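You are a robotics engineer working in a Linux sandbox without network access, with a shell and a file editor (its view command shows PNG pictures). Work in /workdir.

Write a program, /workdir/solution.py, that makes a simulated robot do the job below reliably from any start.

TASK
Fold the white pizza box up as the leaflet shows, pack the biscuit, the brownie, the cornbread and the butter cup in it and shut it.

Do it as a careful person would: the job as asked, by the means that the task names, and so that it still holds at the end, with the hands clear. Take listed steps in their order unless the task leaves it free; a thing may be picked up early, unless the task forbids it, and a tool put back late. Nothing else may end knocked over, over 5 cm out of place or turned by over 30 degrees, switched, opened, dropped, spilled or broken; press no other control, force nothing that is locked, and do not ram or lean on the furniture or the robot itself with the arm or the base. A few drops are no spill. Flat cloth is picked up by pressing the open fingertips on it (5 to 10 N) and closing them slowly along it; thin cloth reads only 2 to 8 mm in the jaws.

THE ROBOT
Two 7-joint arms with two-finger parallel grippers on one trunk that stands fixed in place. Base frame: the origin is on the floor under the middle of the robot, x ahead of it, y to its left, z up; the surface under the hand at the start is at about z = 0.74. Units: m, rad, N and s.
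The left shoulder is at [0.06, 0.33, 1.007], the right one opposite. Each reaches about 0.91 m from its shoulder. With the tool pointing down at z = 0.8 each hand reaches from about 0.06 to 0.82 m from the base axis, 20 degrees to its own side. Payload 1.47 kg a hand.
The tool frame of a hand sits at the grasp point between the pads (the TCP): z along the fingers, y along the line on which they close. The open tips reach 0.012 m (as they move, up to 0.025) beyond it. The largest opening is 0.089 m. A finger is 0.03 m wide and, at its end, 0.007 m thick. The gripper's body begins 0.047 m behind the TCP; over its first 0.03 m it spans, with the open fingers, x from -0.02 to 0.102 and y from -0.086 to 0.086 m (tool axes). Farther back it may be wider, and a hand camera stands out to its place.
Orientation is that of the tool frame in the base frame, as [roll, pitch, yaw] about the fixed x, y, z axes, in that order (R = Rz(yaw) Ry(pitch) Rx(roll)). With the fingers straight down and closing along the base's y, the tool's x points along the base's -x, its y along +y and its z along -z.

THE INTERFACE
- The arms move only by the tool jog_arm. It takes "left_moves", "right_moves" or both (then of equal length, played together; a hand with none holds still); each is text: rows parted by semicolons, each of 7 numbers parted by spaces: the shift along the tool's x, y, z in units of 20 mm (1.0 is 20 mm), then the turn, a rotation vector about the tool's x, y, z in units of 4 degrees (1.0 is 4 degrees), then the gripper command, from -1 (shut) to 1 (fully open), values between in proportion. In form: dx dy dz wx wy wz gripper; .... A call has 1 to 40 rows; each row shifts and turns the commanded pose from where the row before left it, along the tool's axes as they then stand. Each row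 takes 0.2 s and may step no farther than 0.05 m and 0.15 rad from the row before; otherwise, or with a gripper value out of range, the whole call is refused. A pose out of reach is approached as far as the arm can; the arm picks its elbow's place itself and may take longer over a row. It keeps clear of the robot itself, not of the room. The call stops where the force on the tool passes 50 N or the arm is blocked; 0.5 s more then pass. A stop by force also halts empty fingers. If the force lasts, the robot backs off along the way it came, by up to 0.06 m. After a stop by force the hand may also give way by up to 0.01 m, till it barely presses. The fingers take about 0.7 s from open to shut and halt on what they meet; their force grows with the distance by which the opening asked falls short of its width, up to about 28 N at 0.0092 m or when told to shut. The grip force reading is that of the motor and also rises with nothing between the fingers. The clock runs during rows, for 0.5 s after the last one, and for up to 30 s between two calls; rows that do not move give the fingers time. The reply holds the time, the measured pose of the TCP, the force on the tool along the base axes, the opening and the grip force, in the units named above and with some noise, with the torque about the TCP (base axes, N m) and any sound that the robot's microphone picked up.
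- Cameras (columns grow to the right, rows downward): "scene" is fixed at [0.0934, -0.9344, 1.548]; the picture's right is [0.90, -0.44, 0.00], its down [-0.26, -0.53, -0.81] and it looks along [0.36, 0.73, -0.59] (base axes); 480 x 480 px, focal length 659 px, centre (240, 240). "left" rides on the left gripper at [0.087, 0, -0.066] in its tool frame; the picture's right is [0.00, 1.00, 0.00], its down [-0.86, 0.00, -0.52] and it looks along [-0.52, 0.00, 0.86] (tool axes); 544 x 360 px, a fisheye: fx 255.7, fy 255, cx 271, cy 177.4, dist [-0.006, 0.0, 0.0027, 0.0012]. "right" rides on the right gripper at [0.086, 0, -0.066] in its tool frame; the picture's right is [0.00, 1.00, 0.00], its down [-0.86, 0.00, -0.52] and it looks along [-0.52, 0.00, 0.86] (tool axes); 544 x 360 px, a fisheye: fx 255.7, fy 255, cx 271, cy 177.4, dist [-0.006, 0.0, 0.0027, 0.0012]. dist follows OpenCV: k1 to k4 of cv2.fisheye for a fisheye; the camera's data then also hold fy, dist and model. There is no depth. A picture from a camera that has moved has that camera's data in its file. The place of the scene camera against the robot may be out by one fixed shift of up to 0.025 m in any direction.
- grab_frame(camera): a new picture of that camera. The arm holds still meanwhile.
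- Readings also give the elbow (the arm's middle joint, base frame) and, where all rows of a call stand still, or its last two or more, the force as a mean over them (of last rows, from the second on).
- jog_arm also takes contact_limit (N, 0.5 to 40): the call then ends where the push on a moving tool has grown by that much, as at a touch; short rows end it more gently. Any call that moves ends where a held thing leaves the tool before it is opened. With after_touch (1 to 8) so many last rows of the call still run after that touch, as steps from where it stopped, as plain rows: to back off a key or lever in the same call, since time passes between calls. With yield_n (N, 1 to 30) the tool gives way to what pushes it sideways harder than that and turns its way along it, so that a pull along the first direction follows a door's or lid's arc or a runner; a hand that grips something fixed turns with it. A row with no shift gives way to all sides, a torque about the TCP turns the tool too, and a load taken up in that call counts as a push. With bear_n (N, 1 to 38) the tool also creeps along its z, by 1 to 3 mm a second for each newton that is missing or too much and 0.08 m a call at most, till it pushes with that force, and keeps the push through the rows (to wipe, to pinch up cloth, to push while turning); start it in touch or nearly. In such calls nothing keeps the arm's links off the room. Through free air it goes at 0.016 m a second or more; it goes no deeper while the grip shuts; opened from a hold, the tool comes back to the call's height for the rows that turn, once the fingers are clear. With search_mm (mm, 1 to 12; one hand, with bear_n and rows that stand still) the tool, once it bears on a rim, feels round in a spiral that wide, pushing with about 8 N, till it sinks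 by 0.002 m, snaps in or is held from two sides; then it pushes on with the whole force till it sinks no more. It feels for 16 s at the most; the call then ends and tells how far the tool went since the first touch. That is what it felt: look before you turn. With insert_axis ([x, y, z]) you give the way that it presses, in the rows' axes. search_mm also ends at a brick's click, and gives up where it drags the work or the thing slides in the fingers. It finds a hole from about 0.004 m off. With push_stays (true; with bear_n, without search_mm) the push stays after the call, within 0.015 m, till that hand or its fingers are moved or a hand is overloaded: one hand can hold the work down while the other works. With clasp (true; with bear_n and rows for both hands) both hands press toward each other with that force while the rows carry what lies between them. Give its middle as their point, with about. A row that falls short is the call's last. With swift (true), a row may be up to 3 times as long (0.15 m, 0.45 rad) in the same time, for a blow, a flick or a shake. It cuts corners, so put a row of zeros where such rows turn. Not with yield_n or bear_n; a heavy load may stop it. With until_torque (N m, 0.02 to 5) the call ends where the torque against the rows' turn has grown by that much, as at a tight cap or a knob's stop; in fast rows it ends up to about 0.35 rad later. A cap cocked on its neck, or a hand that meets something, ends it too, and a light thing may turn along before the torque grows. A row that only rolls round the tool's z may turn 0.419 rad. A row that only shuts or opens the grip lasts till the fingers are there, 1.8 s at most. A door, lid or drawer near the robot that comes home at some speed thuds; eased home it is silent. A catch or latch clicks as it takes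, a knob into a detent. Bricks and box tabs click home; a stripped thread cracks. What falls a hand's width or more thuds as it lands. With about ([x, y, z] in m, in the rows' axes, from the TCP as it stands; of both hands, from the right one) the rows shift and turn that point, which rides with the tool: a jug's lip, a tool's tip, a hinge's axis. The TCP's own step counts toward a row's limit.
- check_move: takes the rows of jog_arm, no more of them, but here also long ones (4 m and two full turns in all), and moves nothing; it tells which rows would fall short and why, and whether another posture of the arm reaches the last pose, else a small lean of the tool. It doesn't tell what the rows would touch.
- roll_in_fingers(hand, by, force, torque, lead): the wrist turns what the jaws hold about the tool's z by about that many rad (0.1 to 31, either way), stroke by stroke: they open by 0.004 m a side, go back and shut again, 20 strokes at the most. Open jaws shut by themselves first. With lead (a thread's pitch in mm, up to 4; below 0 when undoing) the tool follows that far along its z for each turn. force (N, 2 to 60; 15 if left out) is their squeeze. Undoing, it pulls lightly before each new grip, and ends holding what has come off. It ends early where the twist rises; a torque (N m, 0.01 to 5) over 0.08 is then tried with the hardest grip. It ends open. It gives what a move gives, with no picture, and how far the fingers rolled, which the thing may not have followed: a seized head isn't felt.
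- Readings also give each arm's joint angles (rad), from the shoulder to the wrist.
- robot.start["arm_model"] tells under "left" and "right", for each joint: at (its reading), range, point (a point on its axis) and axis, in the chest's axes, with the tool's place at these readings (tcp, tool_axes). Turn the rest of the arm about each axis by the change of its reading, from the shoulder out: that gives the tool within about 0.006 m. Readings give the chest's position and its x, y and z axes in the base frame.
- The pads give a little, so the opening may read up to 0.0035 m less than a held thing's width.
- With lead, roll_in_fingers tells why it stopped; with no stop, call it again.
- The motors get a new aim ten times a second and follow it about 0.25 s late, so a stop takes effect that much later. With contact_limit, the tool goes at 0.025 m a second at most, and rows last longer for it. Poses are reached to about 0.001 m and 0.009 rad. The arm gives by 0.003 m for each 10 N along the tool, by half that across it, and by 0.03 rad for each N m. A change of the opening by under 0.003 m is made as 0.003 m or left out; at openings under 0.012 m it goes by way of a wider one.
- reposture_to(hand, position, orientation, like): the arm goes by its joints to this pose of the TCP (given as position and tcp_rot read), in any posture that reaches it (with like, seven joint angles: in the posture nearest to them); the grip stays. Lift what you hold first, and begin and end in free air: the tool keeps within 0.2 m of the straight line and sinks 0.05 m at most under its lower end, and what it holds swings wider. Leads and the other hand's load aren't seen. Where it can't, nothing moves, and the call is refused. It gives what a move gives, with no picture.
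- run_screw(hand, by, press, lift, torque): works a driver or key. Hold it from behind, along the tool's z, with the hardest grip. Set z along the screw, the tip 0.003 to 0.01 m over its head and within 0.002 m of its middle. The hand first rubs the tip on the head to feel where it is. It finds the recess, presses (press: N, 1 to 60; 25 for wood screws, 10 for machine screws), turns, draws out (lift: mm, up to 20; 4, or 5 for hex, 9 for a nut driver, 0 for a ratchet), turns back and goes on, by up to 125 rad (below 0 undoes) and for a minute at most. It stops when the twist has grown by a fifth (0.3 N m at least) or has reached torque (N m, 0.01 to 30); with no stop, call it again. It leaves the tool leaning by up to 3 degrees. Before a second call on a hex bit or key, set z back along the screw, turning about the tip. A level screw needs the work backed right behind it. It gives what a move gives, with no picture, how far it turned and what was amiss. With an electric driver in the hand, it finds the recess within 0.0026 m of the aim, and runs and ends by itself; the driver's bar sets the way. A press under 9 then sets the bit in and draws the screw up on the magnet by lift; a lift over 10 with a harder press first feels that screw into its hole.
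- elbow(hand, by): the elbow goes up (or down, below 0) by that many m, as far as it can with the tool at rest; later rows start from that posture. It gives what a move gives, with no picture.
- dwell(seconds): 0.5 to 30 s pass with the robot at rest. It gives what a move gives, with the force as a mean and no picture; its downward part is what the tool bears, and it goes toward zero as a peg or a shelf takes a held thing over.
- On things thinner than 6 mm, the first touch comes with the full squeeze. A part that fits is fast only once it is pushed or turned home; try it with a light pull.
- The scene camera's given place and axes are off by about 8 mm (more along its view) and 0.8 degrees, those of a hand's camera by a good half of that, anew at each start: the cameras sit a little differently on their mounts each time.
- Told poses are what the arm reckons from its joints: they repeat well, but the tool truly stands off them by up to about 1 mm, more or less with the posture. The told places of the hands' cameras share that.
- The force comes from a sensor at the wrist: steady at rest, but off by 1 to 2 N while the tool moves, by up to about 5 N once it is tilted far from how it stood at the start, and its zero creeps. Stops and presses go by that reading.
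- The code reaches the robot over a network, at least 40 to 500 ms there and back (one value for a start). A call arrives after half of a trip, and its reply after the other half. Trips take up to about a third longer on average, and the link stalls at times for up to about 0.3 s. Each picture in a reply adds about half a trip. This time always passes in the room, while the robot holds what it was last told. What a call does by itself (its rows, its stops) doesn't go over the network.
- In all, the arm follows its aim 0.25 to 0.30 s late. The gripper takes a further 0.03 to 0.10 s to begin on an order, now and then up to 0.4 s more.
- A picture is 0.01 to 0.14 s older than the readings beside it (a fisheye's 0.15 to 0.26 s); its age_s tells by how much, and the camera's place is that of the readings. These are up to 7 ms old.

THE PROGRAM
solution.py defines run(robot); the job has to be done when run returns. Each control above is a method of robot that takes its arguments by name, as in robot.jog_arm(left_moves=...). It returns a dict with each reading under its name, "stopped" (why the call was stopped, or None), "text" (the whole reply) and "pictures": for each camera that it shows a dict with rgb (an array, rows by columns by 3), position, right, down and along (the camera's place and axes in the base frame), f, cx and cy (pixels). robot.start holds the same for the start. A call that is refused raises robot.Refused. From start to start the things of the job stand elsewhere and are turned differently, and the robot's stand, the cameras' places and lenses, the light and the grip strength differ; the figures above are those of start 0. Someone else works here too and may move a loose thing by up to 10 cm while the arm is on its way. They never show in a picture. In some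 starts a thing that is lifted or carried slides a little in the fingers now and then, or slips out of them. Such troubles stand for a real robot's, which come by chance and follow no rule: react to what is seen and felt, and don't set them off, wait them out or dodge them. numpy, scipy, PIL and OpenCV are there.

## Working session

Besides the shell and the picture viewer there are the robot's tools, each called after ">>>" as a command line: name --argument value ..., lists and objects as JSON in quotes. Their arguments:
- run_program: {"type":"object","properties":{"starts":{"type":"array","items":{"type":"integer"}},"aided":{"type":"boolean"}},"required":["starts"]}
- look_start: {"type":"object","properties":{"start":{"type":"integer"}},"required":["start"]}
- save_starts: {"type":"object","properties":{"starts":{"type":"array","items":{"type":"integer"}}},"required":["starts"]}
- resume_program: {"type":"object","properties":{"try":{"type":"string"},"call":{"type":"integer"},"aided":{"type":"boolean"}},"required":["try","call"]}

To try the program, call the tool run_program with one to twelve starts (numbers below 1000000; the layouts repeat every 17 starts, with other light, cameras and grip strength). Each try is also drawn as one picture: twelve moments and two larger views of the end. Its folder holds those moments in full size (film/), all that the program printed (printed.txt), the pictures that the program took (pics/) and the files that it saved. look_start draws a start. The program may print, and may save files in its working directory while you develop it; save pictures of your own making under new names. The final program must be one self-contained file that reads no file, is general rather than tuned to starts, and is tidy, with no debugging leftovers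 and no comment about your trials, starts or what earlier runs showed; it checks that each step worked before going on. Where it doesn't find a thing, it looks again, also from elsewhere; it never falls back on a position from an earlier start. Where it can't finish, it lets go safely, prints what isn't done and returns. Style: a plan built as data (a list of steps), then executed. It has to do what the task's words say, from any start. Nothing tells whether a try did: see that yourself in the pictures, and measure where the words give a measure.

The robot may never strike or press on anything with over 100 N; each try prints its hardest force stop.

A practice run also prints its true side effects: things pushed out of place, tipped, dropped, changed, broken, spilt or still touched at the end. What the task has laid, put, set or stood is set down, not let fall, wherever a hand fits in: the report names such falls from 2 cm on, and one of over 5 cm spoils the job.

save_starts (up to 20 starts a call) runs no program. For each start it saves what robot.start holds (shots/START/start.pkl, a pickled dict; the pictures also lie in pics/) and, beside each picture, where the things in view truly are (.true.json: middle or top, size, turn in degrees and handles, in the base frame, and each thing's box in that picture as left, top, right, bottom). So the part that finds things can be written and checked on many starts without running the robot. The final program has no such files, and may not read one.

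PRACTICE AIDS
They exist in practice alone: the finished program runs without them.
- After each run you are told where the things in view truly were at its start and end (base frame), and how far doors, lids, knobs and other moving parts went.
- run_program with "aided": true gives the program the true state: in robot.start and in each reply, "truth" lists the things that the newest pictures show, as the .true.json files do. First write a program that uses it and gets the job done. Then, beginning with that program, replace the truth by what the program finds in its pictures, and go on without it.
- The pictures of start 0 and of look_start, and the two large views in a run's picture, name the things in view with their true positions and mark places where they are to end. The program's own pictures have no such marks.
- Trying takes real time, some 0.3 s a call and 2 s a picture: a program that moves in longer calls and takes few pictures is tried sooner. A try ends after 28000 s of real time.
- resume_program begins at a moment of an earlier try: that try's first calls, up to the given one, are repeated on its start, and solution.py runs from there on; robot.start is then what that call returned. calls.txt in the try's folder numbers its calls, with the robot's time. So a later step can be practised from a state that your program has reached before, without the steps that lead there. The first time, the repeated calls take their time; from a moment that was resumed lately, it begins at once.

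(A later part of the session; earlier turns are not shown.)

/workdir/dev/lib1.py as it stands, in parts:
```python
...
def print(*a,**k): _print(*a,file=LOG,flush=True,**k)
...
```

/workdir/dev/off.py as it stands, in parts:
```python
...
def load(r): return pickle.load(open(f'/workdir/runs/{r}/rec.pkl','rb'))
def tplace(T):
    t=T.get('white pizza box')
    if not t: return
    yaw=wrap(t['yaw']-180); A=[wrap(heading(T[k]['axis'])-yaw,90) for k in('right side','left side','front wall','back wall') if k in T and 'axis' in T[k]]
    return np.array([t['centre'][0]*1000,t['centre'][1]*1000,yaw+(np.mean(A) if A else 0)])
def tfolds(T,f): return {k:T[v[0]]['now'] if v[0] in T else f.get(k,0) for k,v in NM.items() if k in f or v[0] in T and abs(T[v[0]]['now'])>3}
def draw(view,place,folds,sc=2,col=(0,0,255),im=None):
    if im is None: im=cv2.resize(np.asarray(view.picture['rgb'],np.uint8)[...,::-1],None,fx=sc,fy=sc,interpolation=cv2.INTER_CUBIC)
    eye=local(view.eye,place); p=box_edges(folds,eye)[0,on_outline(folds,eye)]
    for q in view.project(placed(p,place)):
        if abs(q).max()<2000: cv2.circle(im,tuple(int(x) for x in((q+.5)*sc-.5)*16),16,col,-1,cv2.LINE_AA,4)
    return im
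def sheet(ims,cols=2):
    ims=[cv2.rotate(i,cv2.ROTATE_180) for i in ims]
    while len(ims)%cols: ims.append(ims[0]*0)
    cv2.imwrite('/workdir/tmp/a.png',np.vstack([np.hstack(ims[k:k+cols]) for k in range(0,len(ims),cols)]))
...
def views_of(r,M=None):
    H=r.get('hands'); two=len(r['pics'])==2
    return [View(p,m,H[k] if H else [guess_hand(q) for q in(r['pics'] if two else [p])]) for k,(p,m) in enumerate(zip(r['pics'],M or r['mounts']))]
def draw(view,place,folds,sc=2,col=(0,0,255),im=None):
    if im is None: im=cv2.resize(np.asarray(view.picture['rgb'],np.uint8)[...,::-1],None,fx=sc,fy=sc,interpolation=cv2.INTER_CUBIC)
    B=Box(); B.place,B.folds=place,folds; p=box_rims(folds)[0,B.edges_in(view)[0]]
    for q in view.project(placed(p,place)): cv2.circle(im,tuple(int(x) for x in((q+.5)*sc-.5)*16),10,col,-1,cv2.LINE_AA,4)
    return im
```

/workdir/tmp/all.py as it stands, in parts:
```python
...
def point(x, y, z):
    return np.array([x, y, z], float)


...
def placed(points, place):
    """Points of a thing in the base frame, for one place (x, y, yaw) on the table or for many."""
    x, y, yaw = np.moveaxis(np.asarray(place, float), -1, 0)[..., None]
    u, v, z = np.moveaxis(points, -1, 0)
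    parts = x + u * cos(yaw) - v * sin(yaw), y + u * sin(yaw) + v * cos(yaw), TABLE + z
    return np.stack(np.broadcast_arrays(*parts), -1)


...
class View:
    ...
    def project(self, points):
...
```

>>> run_program --starts '[0,2,7,11]' --aided true

```text
start 0: the program ran to its end; ended at 742 s after 339 calls; force stops 0; side effects: none; picture: runs/054_start0/film.png
truly, at the start (base frame, m): white pizza box middle [0.528, -0.017, 0.741], turned 177.0 degrees; biscuit middle [0.417, 0.245, 0.752], turned -11.0 degrees; white pizza box inside top [0.528, -0.019, 0.743], turned 177.0 degrees; brownie middle [0.585, 0.233, 0.751], turned 6.0 degrees; cornbread middle [0.771, 0.185, 0.752], turned 85.0 degrees; butter cup middle [0.681, 0.189, 0.75], turned 15.0 degrees; white pizza box right back ear middle [0.407, -0.132, 0.741], turned to 0.0 degrees (shut 90.0, open 0.0); white pizza box back wall middle [0.522, -0.138, 0.741], turned to -0.0 degrees (shut 90.0, open 0.0); white pizza box right side middle [0.413, -0.012, 0.741], turned to 0.0 degrees (shut 90.0, open 0.0); white pizza box right lid wing middle [0.411, -0.252, 0.741], turned to 0.0 degrees (shut 90.0, open 0.0); white pizza box lid middle [0.517, -0.253, 0.741], turned to 0.0 degrees (shut 90.0, open 0.0); white pizza box left back ear middle [0.638, -0.143, 0.741], turned to 0.0 degrees (shut 90.0, open 0.0); white pizza box left side middle [0.644, -0.023, 0.741], turned to 0.0 degrees (shut 90.0, open 0.0); white pizza box right front ear middle [0.419, 0.11, 0.741], turned to -0.0 degrees (shut 90.0, open 0.0); white pizza box left lid wing middle [0.622, -0.262, 0.741], turned to 0.0 degrees (shut 90.0, open 0.0); white pizza box front wall middle [0.534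, 0.103, 0.741], turned to -0.0 degrees (shut 90.0, open 0.0)
truly, at the end (base frame, m): white pizza box inside top [0.523, -0.022, 0.743], turned -176.0 degrees; thyme bunch middle [0.437, -0.521, 0.763], turned -142.0 degrees; small jalapeno middle [0.509, -0.518, 0.764], turned -127.0 degrees; small peeled onion middle [0.579, -0.501, 0.77], turned -90.0 degrees; small checkered board middle [0.503, -0.567, 0.747], turned -90.0 degrees; small peeled onion middle [0.573, -0.567, 0.77], turned -50.0 degrees; scallion bunch middle [0.437, -0.615, 0.764], turned -128.0 degrees; small jalapeno middle [0.504, -0.616, 0.764], turned 37.0 degrees; sausage slice middle [0.566, 0.595, 0.745], turned 60.0 degrees; small peeled onion middle [0.579, -0.633, 0.77], turned -10.0 degrees; white pizza box back wall middle [0.529, -0.118, 0.766], turned to 87.4 degrees (shut 90.0, open 0.0); white pizza box wall top middle [0.516, 0.073, 0.79], turned to 82.0 degrees (shut 90.0, open 0.0); sausage slice middle [0.566, 0.675, 0.745], turned 10.0 degrees; white pizza box front wall middle [0.516, 0.076, 0.766], turned to 89.5 degrees (shut 90.0, open 0.0); white pizza box inner wall middle [0.517, 0.069, 0.767], turned to 97.0 degrees (shut 90.0, open 0.0); white pizza box lid flap middle [0.517, 0.065, 0.767], turned to 86.3 degrees (shut 90.0, open 0.0)
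truly, parts that move: white pizza box right back ear turns from 90 (shut) to 0 (open) degrees: 0 at the start, -2.8 to 160.6 on the way, 89.4 at the end; white pizza box back wall turns from 90 (shut) to 0 (open) degrees: -0 at the start, -0.2 to 90.5 on the way, 87.4 at the end; white pizza box right side turns from 90 (shut) to 0 (open) degrees: 0 at the start, 0 to 135.8 on the way, 89.5 at the end; white pizza box right lid wing turns from 90 (shut) to 0 (open) degrees: 0 at the start, 0 to 119 on the way, 87.7 at the end; white pizza box lid turns from 90 (shut) to 0 (open) degrees: 0 at the start, -1.4 to 93.3 on the way, 93.3 at the end; white pizza box left back ear turns from 90 (shut) to 0 (open) degrees: 0 at the start, -1.8 to 153.5 on the way, 89.5 at the end; white pizza box left side turns from 90 (shut) to 0 (open) degrees: 0 at the start, 0 to 135.2 on the way, 89.3 at the end; white pizza box right front ear turns from 90 (shut) to 0 (open) degrees: -0 at the start, -2.8 to 114.9 on the way, 89.6 at the end

start 2: the program ran to its end; ended at 265 s after 128 calls; force stops 0; side effects: pie box is still touched; pie brownie is still touched; picture: runs/054_start2/film.png
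truly, at the start (base frame, m): white pizza box middle [0.638, -0.263, 0.741], turned 158.0 degrees; biscuit middle [0.587, 0.02, 0.752], turned -105.0 degrees; white pizza box inside top [0.638, -0.264, 0.743], turned 158.0 degrees; brownie middle [0.509, -0.076, 0.751], turned 92.0 degrees; cornbread middle [0.69, 0.026, 0.752], turned -103.0 degrees; butter cup middle [0.823, 0.029, 0.75], turned -9.0 degrees; white pizza box right back ear middle [0.487, -0.332, 0.741], turned to 0.0 degrees (shut 90.0, open 0.0); white pizza box right side middle [0.531, -0.22, 0.741], turned to 0.0 degrees (shut 90.0, open 0.0); white pizza box right lid wing middle [0.452, -0.447, 0.741], turned to 0.0 degrees (shut 90.0, open 0.0); white pizza box back wall middle [0.594, -0.375, 0.741], turned to -0.0 degrees (shut 90.0, open 0.0); white pizza box lid middle [0.551, -0.483, 0.741], turned to 0.0 degrees (shut 90.0, open 0.0); white pizza box right front ear middle [0.576, -0.107, 0.741], turned to -0.0 degrees (shut 90.0, open 0.0); white pizza box left back ear middle [0.702, -0.417, 0.741], turned to 0.0 degrees (shut 90.0, open 0.0); white pizza box lid flap middle [0.511, -0.586, 0.741], turned to 0.0 degrees (shut 90.0, open 0.0); white pizza box front wall middle [0.683, -0.151, 0.741], turned to -0.0 degrees (shut 90.0, open 0.0); white pizza box left lid wing middle [0.649, -0.525, 0.741], turned to 0.0 degrees (shut 90.0, open 0.0)
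truly, at the end (base frame, m): white pizza box middle [0.579, -0.224, 0.741], turned -176.0 degrees; biscuit middle [0.587, 0.02, 0.752], turned -105.0 degrees; white pizza box inside top [0.579, -0.226, 0.743], turned -176.0 degrees; brownie middle [0.453, -0.074, 0.75], turned 86.0 degrees; cornbread middle [0.69, 0.026, 0.752], turned -103.0 degrees; butter cup middle [0.823, 0.029, 0.75], turned -9.0 degrees; white pizza box right front ear middle [0.476, -0.108, 0.765], turned to 1.5 degrees (shut 90.0, open 0.0); white pizza box back wall middle [0.587, -0.345, 0.741], turned to 0.0 degrees (shut 90.0, open 0.0); white pizza box right back ear middle [0.515, -0.322, 0.771], turned to 89.5 degrees (shut 90.0, open 0.0); white pizza box left back ear middle [0.655, -0.315, 0.771], turned to 86.7 degrees (shut 90.0, open 0.0); white pizza box right side middle [0.483, -0.231, 0.765], turned to 77.2 degrees (shut 90.0, open 0.0); white pizza box left side middle [0.676, -0.218, 0.765], turned to 77.8 degrees (shut 90.0, open 0.0); white pizza box front wall middle [0.572, -0.104, 0.742], turned to 0.0 degrees (shut 90.0, open 0.0); white pizza box wall top middle [0.57, -0.077, 0.742], turned to -0.0 degrees (shut 90.0, open 0.0); white pizza box inner wall middle [0.568, -0.05, 0.742], turned to -0.0 degrees (shut 90.0, open 0.0); white pizza box left front ear middle [0.644, -0.113, 0.77], turned to 61.1 degrees (shut 90.0, open 0.0)
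truly, parts that move: white pizza box right back ear turns from 90 (shut) to 0 (open) degrees: 0 at the start, -1.4 to 160 on the way, 89.5 at the end; white pizza box right side turns from 90 (shut) to 0 (open) degrees: 0 at the start, 0 to 135 on the way, 77.2 at the end; white pizza box right lid wing turns from 90 (shut) to 0 (open) degrees: 0 at the start, 0 to 0 on the way, 0 at the end; white pizza box back wall turns from 90 (shut) to 0 (open) degrees: -0 at the start, -0 to -0 on the way, 0 at the end; white pizza box lid turns from 90 (shut) to 0 (open) degrees: 0 at the start, 0 to 0 on the way, -0 at the end; white pizza box right front ear turns from 90 (shut) to 0 (open) degrees: -0 at the start, -1.4 to 2 on the way, 1.5 at the end; white pizza box left back ear turns from 90 (shut) to 0 (open) degrees: 0 at the start, -2.3 to 154.9 on the way, 86.7 at the end; white pizza box lid flap turns from 90 (shut) to 0 (open) degrees: 0 at the start, 0 to 0 on the way, 0 at the end

start 7: the program ran to its end; ended at 689 s after 309 calls; force stops 0; side effects: pie cornbread is still touched; picture: runs/054_start7/film.png
truly, at the start (base frame, m): white pizza box middle [0.539, -0.199, 0.741], turned -173.0 degrees; biscuit middle [0.362, 0.042, 0.752], turned -5.0 degrees; white pizza box inside top [0.539, -0.2, 0.743], turned -173.0 degrees; brownie middle [0.566, 0.069, 0.751], turned 75.0 degrees; cornbread middle [0.655, 0.039, 0.752], turned -110.0 degrees; butter cup middle [0.784, 0.098, 0.75], turned 9.0 degrees; white pizza box back wall middle [0.554, -0.318, 0.741], turned to -0.0 degrees (shut 90.0, open 0.0); white pizza box right back ear middle [0.439, -0.332, 0.741], turned to 0.0 degrees (shut 90.0, open 0.0);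 white pizza box right side middle [0.424, -0.213, 0.741], turned to 0.0 degrees (shut 90.0, open 0.0); white pizza box lid middle [0.568, -0.433, 0.741], turned to 0.0 degrees (shut 90.0, open 0.0); white pizza box right lid wing middle [0.463, -0.449, 0.741], turned to 0.0 degrees (shut 90.0, open 0.0); white pizza box left back ear middle [0.668, -0.304, 0.741], turned to 0.0 degrees (shut 90.0, open 0.0); white pizza box left side middle [0.653, -0.184, 0.741], turned to 0.0 degrees (shut 90.0, open 0.0); white pizza box left lid wing middle [0.673, -0.423, 0.741], turned to 0.0 degrees (shut 90.0, open 0.0); white pizza box front wall middle [0.523, -0.079, 0.741], turned to -0.0 degrees (shut 90.0, open 0.0); white pizza box right front ear middle [0.409, -0.092, 0.741], turned to -0.0 degrees (shut 90.0, open 0.0)
truly, at the end (base frame, m): white pizza box middle [0.511, -0.177, 0.741], turned -178.0 degrees; biscuit middle [0.475, -0.218, 0.755], turned -10.0 degrees; white pizza box inside top [0.511, -0.179, 0.743], turned -178.0 degrees; brownie middle [0.553, -0.217, 0.754], turned 1.0 degrees; cornbread middle [0.472, -0.14, 0.755], turned -134.0 degrees; butter cup middle [0.551, -0.139, 0.753], turned 73.0 degrees; white pizza box wall top middle [0.508, -0.084, 0.79], turned to 81.7 degrees (shut 90.0, open 0.0); white pizza box inner wall middle [0.509, -0.088, 0.767], turned to 97.4 degrees (shut 90.0, open 0.0); white pizza box front wall middle [0.508, -0.081, 0.766], turned to 89.5 degrees (shut 90.0, open 0.0); white pizza box right side middle [0.419, -0.18, 0.766], turned to 89.7 degrees (shut 90.0, open 0.0); white pizza box left front ear middle [0.571, -0.082, 0.766], turned to 89.6 degrees (shut 90.0, open 0.0); white pizza box left side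 middle [0.603, -0.175, 0.766], turned to 88.9 degrees (shut 90.0, open 0.0); white pizza box right back ear middle [0.449, -0.272, 0.766], turned to 89.9 degrees (shut 90.0, open 0.0); white pizza box lid flap middle [0.518, -0.467, 0.888], turned to 56.9 degrees (shut 90.0, open 0.0); white pizza box back wall middle [0.514, -0.294, 0.755], turned to 34.1 degrees (shut 90.0, open 0.0); white pizza box left back ear middle [0.578, -0.27, 0.766], turned to 87.4 degrees (shut 90.0, open 0.0)
truly, parts that move: white pizza box back wall turns from 90 (shut) to 0 (open) degrees: -0 at the start, -0.2 to 35.9 on the way, 34.1 at the end; white pizza box right back ear turns from 90 (shut) to 0 (open) degrees: 0 at the start, -3.1 to 160 on the way, 89.9 at the end; white pizza box right side turns from 90 (shut) to 0 (open) degrees: 0 at the start, 0 to 136 on the way, 89.7 at the end; white pizza box lid turns from 90 (shut) to 0 (open) degrees: 0 at the start, -1.3 to 11.7 on the way, -1.1 at the end; white pizza box right lid wing turns from 90 (shut) to 0 (open) degrees: 0 at the start, 0 to 98.8 on the way, 56.4 at the end; white pizza box left back ear turns from 90 (shut) to 0 (open) degrees: 0 at the start, -3.3 to 155.2 on the way, 87.4 at the end; white pizza box left side turns from 90 (shut) to 0 (open) degrees: 0 at the start, 0 to 136.1 on the way, 88.9 at the end; white pizza box left lid wing turns from 90 (shut) to 0 (open) degrees: 0 at the start, -0.3 to 99.4 on the way, 56.8 at the end

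start 11: the program ran to its end; ended at 390 s after 171 calls; force stops 0; side effects: pie box right side is still touched; picture: runs/054_start11/film.png
truly, at the start (base frame, m): white pizza box middle [0.547, -0.102, 0.741], turned 143.0 degrees; biscuit middle [0.612, 0.192, 0.752], turned -134.0 degrees; white pizza box inside top [0.546, -0.104, 0.743], turned 143.0 degrees; brownie middle [0.406, 0.199, 0.751], turned 51.0 degrees; cornbread middle [0.706, 0.193, 0.752], turned -120.0 degrees; butter cup middle [0.499, 0.2, 0.75], turned -22.0 degrees; white pizza box right back ear middle [0.383, -0.13, 0.741], turned to 0.0 degrees (shut 90.0, open 0.0); white pizza box right side middle [0.455, -0.033, 0.741], turned to 0.0 degrees (shut 90.0, open 0.0); white pizza box back wall middle [0.475, -0.199, 0.741], turned to -0.0 degrees (shut 90.0, open 0.0); white pizza box right lid wing middle [0.32, -0.232, 0.741], turned to 0.0 degrees (shut 90.0, open 0.0); white pizza box lid middle [0.406, -0.292, 0.741], turned to 0.0 degrees (shut 90.0, open 0.0); white pizza box right front ear middle [0.528, 0.065, 0.741], turned to -0.0 degrees (shut 90.0, open 0.0); white pizza box left back ear middle [0.568, -0.268, 0.741], turned to 0.0 degrees (shut 90.0, open 0.0); white pizza box front wall middle [0.619, -0.006, 0.741], turned to -0.0 degrees (shut 90.0, open 0.0); white pizza box left side middle [0.64, -0.172, 0.741], turned to 0.0 degrees (shut 90.0, open 0.0); white pizza box wall top middle [0.636, 0.016, 0.741], turned to -0.0 degrees (shut 90.0, open 0.0)
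truly, at the end (base frame, m): white pizza box middle [0.535, -0.092, 0.742], turned 143.0 degrees; biscuit middle [0.612, 0.192, 0.752], turned -134.0 degrees; white pizza box inside top [0.533, -0.093, 0.743], turned 143.0 degrees; brownie middle [0.406, 0.199, 0.751], turned 51.0 degrees; cornbread middle [0.706, 0.193, 0.752], turned -120.0 degrees; butter cup middle [0.499, 0.2, 0.75], turned -22.0 degrees; white pizza box wall top middle [0.591, -0.018, 0.791], turned to 69.8 degrees (shut 90.0, open 0.0); white pizza box right side middle [0.462, -0.037, 0.766], turned to 89.9 degrees (shut 90.0, open 0.0); white pizza box inner wall middle [0.589, -0.021, 0.768], turned to 108.2 degrees (shut 90.0, open 0.0); white pizza box front wall middle [0.593, -0.015, 0.766], turned to 89.8 degrees (shut 90.0, open 0.0); white pizza box right back ear middle [0.427, -0.128, 0.766], turned to 89.5 degrees (shut 90.0, open 0.0); white pizza box left front ear middle [0.641, -0.056, 0.766], turned to 89.6 degrees (shut 90.0, open 0.0); white pizza box right front ear middle [0.541, 0.02, 0.766], turned to 89.6 degrees (shut 90.0, open 0.0); white pizza box back wall middle [0.462, -0.188, 0.742], turned to -0.1 degrees (shut 90.0, open 0.0); white pizza box left side middle [0.608, -0.148, 0.766], turned to 88.6 degrees (shut 90.0, open 0.0); white pizza box left back ear middle [0.529, -0.207, 0.766], turned to 87.5 degrees (shut 90.0, open 0.0)
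truly, parts that move: white pizza box right back ear turns from 90 (shut) to 0 (open) degrees: 0 at the start, -5.5 to 159.3 on the way, 89.5 at the end; white pizza box right side turns from 90 (shut) to 0 (open) degrees: 0 at the start, 0 to 137.2 on the way, 89.9 at the end; white pizza box back wall turns from 90 (shut) to 0 (open) degrees: -0 at the start, -0.1 to 0.1 on the way, -0.1 at the end; white pizza box right lid wing turns from 90 (shut) to 0 (open) degrees: 0 at the start, 0 to 0 on the way, 0 at the end; white pizza box lid turns from 90 (shut) to 0 (open) degrees: 0 at the start, 0 to 0.1 on the way, -0 at the end; white pizza box right front ear turns from 90 (shut) to 0 (open) degrees: -0 at the start, -5.5 to 112.9 on the way, 89.6 at the end; white pizza box left back ear turns from 90 (shut) to 0 (open) degrees: 0 at the start, -2 to 155.9 on the way, 87.5 at the end; white pizza box front wall turns from 90 (shut) to 0 (open) degrees: -0 at the start, -0 to 90.6 on the way, 89.8 at the end
```

```bash
cd /workdir && cat > lg.sh <<'P'
# usage: sh lg.sh run from-step [to-step]
cd /workdir; for d in runs/$1; do echo == $d; sed -n "/^#${2:-[0-9]*} /,/^#${3:-99} /p" $d/log.txt | grep -Ev "^push|^walk|^peak|!! LT[0-9]*\$" | sed -E 's/^(#[0-9]+) .* call/\1 call/' | cut -c1-260; done
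P
sh lg.sh 054_start0 12; sh lg.sh 054_start2 6; sh lg.sh 054_start7 16;  sh lg.sh 054_start11 9; grep -h "changed\|SOFT" runs/054*/log.txt | cut -d']' -f1 | tr '\n' ' '
```

```text
== runs/054_start0
#12 call 175 t=388
 loc 0.77 1 e[3.3 2. -0.5]
pinch 9.5 e[3.9 -1. -0.5]
under R[-111.4 -258.4 67.9] F[0.2 -0.3 0.1] e[3.3 2. -0.5]
pinch 3.1 e[5.1 0.8 -0.5] lid=8
pinched R[-110.7 -243.4 132.1] F[-0.9 -2.3 0. ] e[5.1 0.8 -0.5]
led R[-110.5 -69.1 198.2] F[-1.1 -1.3 -0.7] e[5. -0.2 0.5]
#13 call 192 t=432
twisted 3.1 R[-82.6 -181.4 182.7] F[1.2 2.1 -1.3] e[2.8 -1.9 -0.5] lid=5 nw=99
#14 call 197 t=446
 loc 0.66 2 e[-1.4 0.2 -0. ]
pinch 2.8 e[-1.4 0.2 -0. ] lid=-1
twisted 3.1 R[82.7 -245.1 136. ] F[0.4 -1. 1.1] e[-2.4 0.3 -0. ] lid=1 fwg=99 fl=-3
#15 call 208 t=476
 loc 0.58 1 e[-2.4 0.4 -0. ] fl=-1
pinch 3.1 e[-1.4 0.2 -0. ] lid=-1 nw=56
bent 3.1 R[-20.2 -280.6 138. ] F[-0.8 -0.5 0.5] e[-1.4 0.2 -0. ] lid=1 fl=99
 loc 0.63 1 e[-1.4 0.2 -0. ] fl=57
#16 call 221 t=512
 peek
 loc 0.62 1 e[-2.4 -1.2 -0.3]
carry left cost 8 [-85.1 274.2 4. ] [39. -41. 6.8] lean 0 e[-1.2 1.2 -0. ]
  food [ 0.7  0.1 -4.6] 0.4 (array([-85.1, 274.5,  12. ]), 0)
  food [ 0.4 -0.3  6.1] 0.5 (array([-85.1, 274.5,  12. ]), 0)
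grip 53.2 53.5 1.3 L[-85.7 274.6 4.3] F[-0.4 -0.1 -0.2] e[-1.2 1.2 -0. ] lid=-1
 peek
 loc 0.48 3 e[-0.6 0.9 -0.3] bw=34 fwg=57
  food [-0.3  0.3  4.3] 0.3 (array([ 39.5, -41.3,  15. ]), 0)
#17 call 240 t=548
carry left cost 1 [79. 244.6 4. ] [-39. -41. 6.8] lean 0 e[-1.2 1.2 -0. ]
  food [-0.3 -0.5 -0.3] 0.7 (array([ 80.7, 245. ,  11. ]), 0)
  food [-0.3 -0.3 -0.2] 0.7 (array([ 80.7, 245. ,  11. ]), 0)
grip 39.0 39.5 1.4 L[79. 244.8 3.9] F[-0.2 -0.9 1.3] e[-1.2 1.2 -0. ]
 peek
 loc 0.59 1 e[3.7 2.9 -0.7]
  food [-1.8  0.4  0.5] 0.6 (array([-37. , -42.3,  14. ]), 0)
#18 call 256 t=575
carry left cost 44 [265.8 175.4 9.1] [43.4 40.4 11.9] lean 20 e[-1.2 1.2 -0. ]
  food [ 1.5 -0.3 -0.5] 1.3 (array([260.7, 177.8,  12. ]), 0)
  food [ 1.6 -1.1 -1. ] 1.3 (array([260.7, 177.8,  12. ]), 0)
grip 50.4 51.2 1.7 L[266.6 174.9 9.3] F[-0.5 -2. -0.7] e[-1.2 1.2 -0. ]
 peek
 loc 0.54 3 e[-1.1 -0. -0.4]
  food [-0.2  1.2  1. ] 1.1 (array([39.6, 36.2, 15. ]), 0)
#19 call 271 t=605
carry left cost 11 [170.2 190.8 4. ] [-39. 36. 6.8] lean 0 e[-1.2 1.2 -0. ]
  food [-1.2  0.5 -0.3] 0.2 (array([171.6, 191.2,  10. ]), 0)
  food [-0.5  0.1  1. ] 0.2 (array([171.6, 191.2,  10. ]), 0)
grip 46.5 47.6 2.5 L[170.7 190.7 3.8] F[-0.7 -0.3 0.3] e[-1.2 1.2 -0. ]
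 peek
 loc 0.56 1 e[3.1 0.1 -0.6]
  food [-1.3  2.  -5.3] 0.6 (array([-38.8,  36.4,  13. ]), 0)
#20 call 288 t=632
 loc 0.67 1 e[3.4 2.5 -0.2]
 loc 0.64 1 e[-1.4 0.9 -0.2]
 loc 0.73 1 e[4.3 5. -0.5]
pinch 9.5 e[3.8 0.1 -0.5]
 loc 0.55 1 e[2.8 0.2 -0.5]
over R[77.6 -13.6 140.1] F[0.2 -1. 0.3] e[2.8 0.2 0.5] lid=36
in L[-99.6 1.8 135.4] F[-11.1 0.9 -0.7] R[46.5 -16.4 141.6] F[10.2 -2.5 0.3] e[0.6 -1.6 -4.5] fbe=90 bw=90 nw=119 fwg=91
slope 133 R[45.8 -8.5 132.3] F[7.5 -3. 1.1] e[0.7 -0.6 -4.5] lid=42 fwg=95
slope 138 R[43.9 -1. 122.2] F[5. -2.4 -0.1] e[1.9 1.3 -3.5] lid=46 nw=106 fwg=105
slope 143 R[43. 6.1 112.6] F[4.5 -1.3 0. ] e[2. 2.3 -2.5] lid=51 nw=100 fwg=109
slope 150 R[42.4 13.7 98.5] F[4.8 -0.8 0.4] e[3. 2.2 -2.5] lid=58
#21 call 319 t=697
 loc 0.50 3 e[0.7 1.4 0.2] lid=69 nw=88 fwg=87
tucked L[14.6 51.3 94.9] F[-0.5 2.8 2. ] R[-0.3 -114.6 25.8] F[0.3 -4.4 -0.4] e[1.5 -1.7 0.2] bw=87 lid=74 fl=102
down L[15. 57.2 65.9] F[-0.2 1.9 0.8] R[-0.2 -114.4 25.8] F[0.1 -4.1 -0.4] e[1.5 -1.7 0.2] lid=84
pressed L[-0.7 65.6 52.7] F[0. -1.2 1.7] R[-0.7 -112. 25.9] F[0.4 -0.3 -0.2] e[0.8 2.4 0.2] lid=93 fl=86
 loc 0.63 1 e[1. -1.2 -0. ]
#22 call 334 t=732
END e[1. -1.2 -0. ]
last e[1. -1.2 -0. ]
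== runs/054_start2
#6 call 106 t=223
 loc 0.86 1 e[-0.1 -0.3 0.1]
 loc 0.82 1 e[-0.8 -0.6 0. ]
ear 24 L[50. 93. 11.6] F[-0.5 0.4 0. ] e[-0.8 -0.6 0. ] fs=80 ffe=111
changed [77.4 88.7] e[-0.8 -0.6 0. ] fs=78 ffe=61
#7 call 121 t=256
EXC Failed('the left hand met something on its way') [('fold_ear', 1111), ('ease_to', 645)]
at L[-131.7 129.8 20.7] F[0.1 0.2 -0.2] R[-1.7 -28.7 3.5] F[4.4 2.1 29.5] e[-1.8 -0.5 0. ]
[array([ 27.,  37.,  25., 101., -20.,  47., 126.]), array([-33.,  33.,  34., 120.,  16.,  30., -11.])]
last e[-1.8 -0.5 0. ]
== runs/054_start7
#16 call 222 t=532
 peek
 loc 0.64 1 e[-3. -1.4 0.5]
carry right cost 9 [-146. 222.1 4. ] [-39. -41. 6.8] lean 0 e[-1.8 -0.1 0.8]
  food [ 1.2  0.3 -7.2] 0.3 (array([-146.1,  222. ,   12. ]), 0)
  food [ 0.8 -0.   3.6] 0.3 (array([-146.1,  222. ,   12. ]), 0)
grip 52.8 53.6 1.0 R[-145.9 221.6 4.2] F[0.2 1. 0.3] e[-1.8 -0.1 0.8]
 peek
 loc 0.56 1 e[3. 0.6 0.1] lid=-1
  food [-0.3 -1.4  2.6] 0.3 (array([-38.7, -40.3,  15. ]), 0)
#17 call 243 t=574
carry right cost 2 [57.4 244.8 4. ] [39. -41. 6.8] lean 0 e[-1.8 -0.1 0.8]
  food [0.2 0.7 0.6] 0.7 (array([ 58.5, 244.7,  11. ]), 0)
  food [ 0.9  0.7 -0.6] 0.6 (array([ 28.5, 295.3,  11. ]), 0)
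carry right cost 1 [29.5 296. 4. ] [39. -41. 6.8] lean 0 e[-1.8 -0.1 0.8]
  food [ 0.3  1.3 -0.3] 0.8 (array([ 28.5, 295.3,  11. ]), 0)
  food [ 0.4  1.1 -0.3] 0.6 (array([ 28.5, 295.3,  11. ]), 0)
grip 39.0 39.6 1.5 R[29.5 296.1 4.8] F[0.9 0.5 1.9] e[-1.8 -0.1 0.8]
 peek
 loc 0.56 1 e[0. 0.1 0.4]
  food [-0.2 -0.1  0.1] 0.8 (array([ 39.3, -41. ,  14. ]), 0)
#18 call 263 t=606
carry left cost 11 [144.3 214.2 4. ] [-39. 36. 6.8] lean 0 e[-1.8 -0.1 0.8]
  food [ 1.  -0.8 -1. ] 1.0 (array([146.8, 212.8,  12. ]), 0)
carry left cost 11 [147.8 211.9 4. ] [-39. 36. 6.8] lean 0 e[-1.8 -0.1 0.8]
  food [ 1.  -1.  -0.2] 0.9 (array([146.8, 212.8,  12. ]), 0)
  food [ 1.5 -1.  -1.8] 1.2 (array([146.8, 212.8,  12. ]), 0)
grip 50.4 51.7 2.8 L[148.6 211.1 4.2] F[0.4 0.1 0.6] e[-1.8 -0.1 0.8]
 peek
 loc 0.56 1 e[2.2 -0.1 0.3]
  food [-2.   1.2  0.1] 0.5 (array([-41. ,  38.7,  15. ]), 0)
#19 call 281 t=640
carry left cost 23 [281.6 266.4 9.1] [43.4 40.4 11.9] lean 20 e[-1.8 -0.1 0.8]
  food [-0.1 -0.5  5.9] 0.1 (array([277., 269.,  10.]), 0)
  food [0.1 0.2 6.6] 0.1 (array([277., 269.,  10.]), 0)
grip 46.5 47.2 1.8 L[282.4 267.2 7.4] F[0.5 -0.4 -0.5] e[-1.8 -0.1 0.8]
 peek
 loc 0.60 1 e[-2.1 0.4 0.5]
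  food [-1.3  1.   1.9] 1.3 (array([39., 37., 13.]), 0)
#20 call 298 t=671
 loc 0.74 1 e[2.9 3. 0.4]
 loc 0.56 1 e[-1. -0.3 0.6]
 loc 0.77 1 e[3.2 0.6 0.5]
EXC Failed('the left hand met something on its way') [('lower_lid', 1451), ('hold_front', 1239), ('ease_to', 645)]
at L[-54.6 92.1 22. ] F[-0.1 0.4 1.1] R[31. -202.5 290.2] F[0.7 1.1 0.1] e[3.2 0.6 0.5]
[array([ 41.,  28.,  10., 116., -43.,  30.,  87.]), array([-107.,  -23.,   87.,  100.,   23.,   82.,   -5.])]
last e[3.2 0.6 0.5]
== runs/054_start11
#9 call 148 t=339
 loc 0.71 1 e[1.2 -1.4 0.2]
pinch 2.8 e[1.2 -1.4 0.2] ns=90 nfe=86 fw=43
level ease 0 L[9.6 64.3 51.5] F[0.2 1.3 6.2] e[1.6 -3.6 -0.8] fs=89 nfe=90 ffe=105 fw=91 wt=83 iw=10
b L[8.9 77.6 26.2] F[0.1 0.3 4.5] e[1. -2.8 0.2] ffe=90 fw=89 wt=98 iw=20
down L[9.2 74.7 7.5] F[-0.8 -1. 2.5] e[1.2 -1.4 0.2] iw=31
shut 16.4 L[8.5 90.2 4.1] F[-1.4 -2.3 2.8] e[0. 0.2 0.2] wt=74 iw=98
EXC Failed('the inner wall did not come down') [('roll_front', 1183)]
at L[9.3 93.4 58.4] F[-0.4 -0.7 -0.3] R[-91. -33.9 14.7] F[-0.3 -0.4 0.5] e[1.2 -1.4 0.2] wt=70 iw=108
[array([  4.,  52.,  44.,  78., -37.,  65.,  16.]), array([-110.,  -16.,  150.,  141.,   67.,   12.,  -75.])]
last e[1.2 -1.4 0.2]
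changed [100. 94.6 changed [79.2 66.1 changed [92.2 76.5 changed [74.5 72.5 changed [88.7 96.2 changed [83. 79.2 changed [98.8 97.  changed [100. 94.6 changed [97.6 91.1 changed [86.3 98.  changed [64.7 96.1 changed [84.9 88.7 changed [79.2 79.2 changed [97.6 90.4 changed [100. 98.8 changed [100. 98.2 changed [88.2 80.4 changed [80.4 96.1 changed [77.4 88.7 changed [100. 95.2 changed [100. 97. changed [94.1 92.2 changed [74.5 92.2 changed [77.4 96.2 changed [83. 79.2 changed [99.4 92.8 
```

View /workdir/runs/054_start0/film.png

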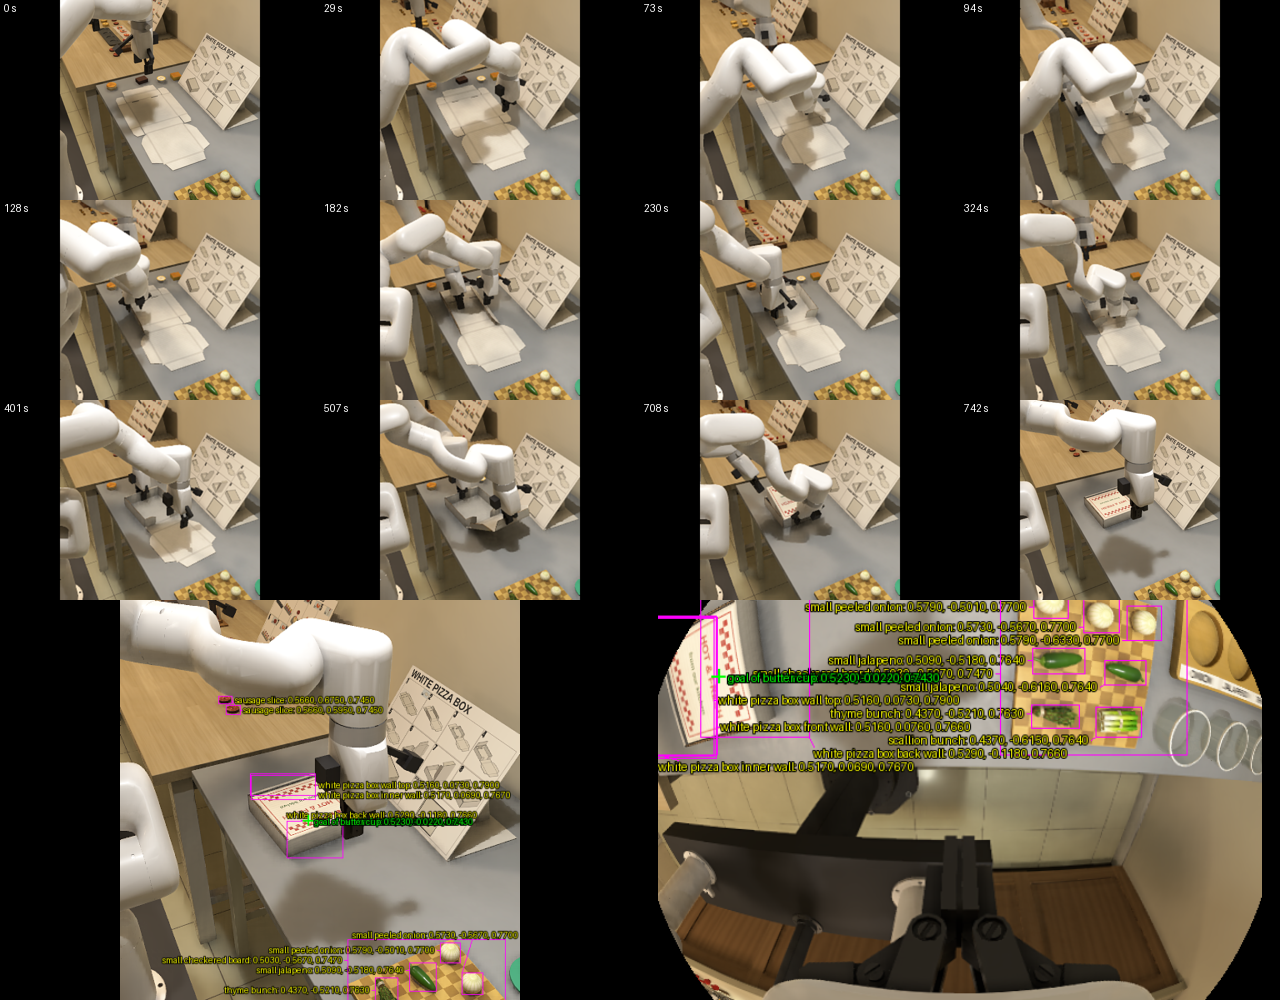

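```bash
cd /workdir && sed -i 's/B=Box(); B.place,B.folds=place,folds/B=Box(place,folds)/' dev/off.py && python3 - <<'P'
exec(open('dev/off.py').read())
R=load('054_start7'); print([(i,x['step']) for i,x in enumerate(R)][12:])
ims=[]
for st in 12,16:
    r=[x for x in R if x['step']==st][0]; v=views_of(r)[0]; tp=tplace(r['truth']); im=draw(v,tp,tfolds(r['truth'],r['folds']),4); im=draw(v,r['got'],r['folds'],4,(0,255,0),im)
    c=(v.project(placed(point(0,0,25),tp))[0]*4).astype(int); x0=np.clip(c[0]-480,0,2176-960); y0=np.clip(c[1]-480,0,1440-960); ims.append(im[y0:y0+960,x0:x0+960])
sheet(ims,2)
P
```

```text
[(12, 12), (13, 14), (14, 15), (15, 15), (16, 16), (17, 16), (18, 17), (19, 18), (20, 19), (21, 20), (22, 20), (23, 20)]
```

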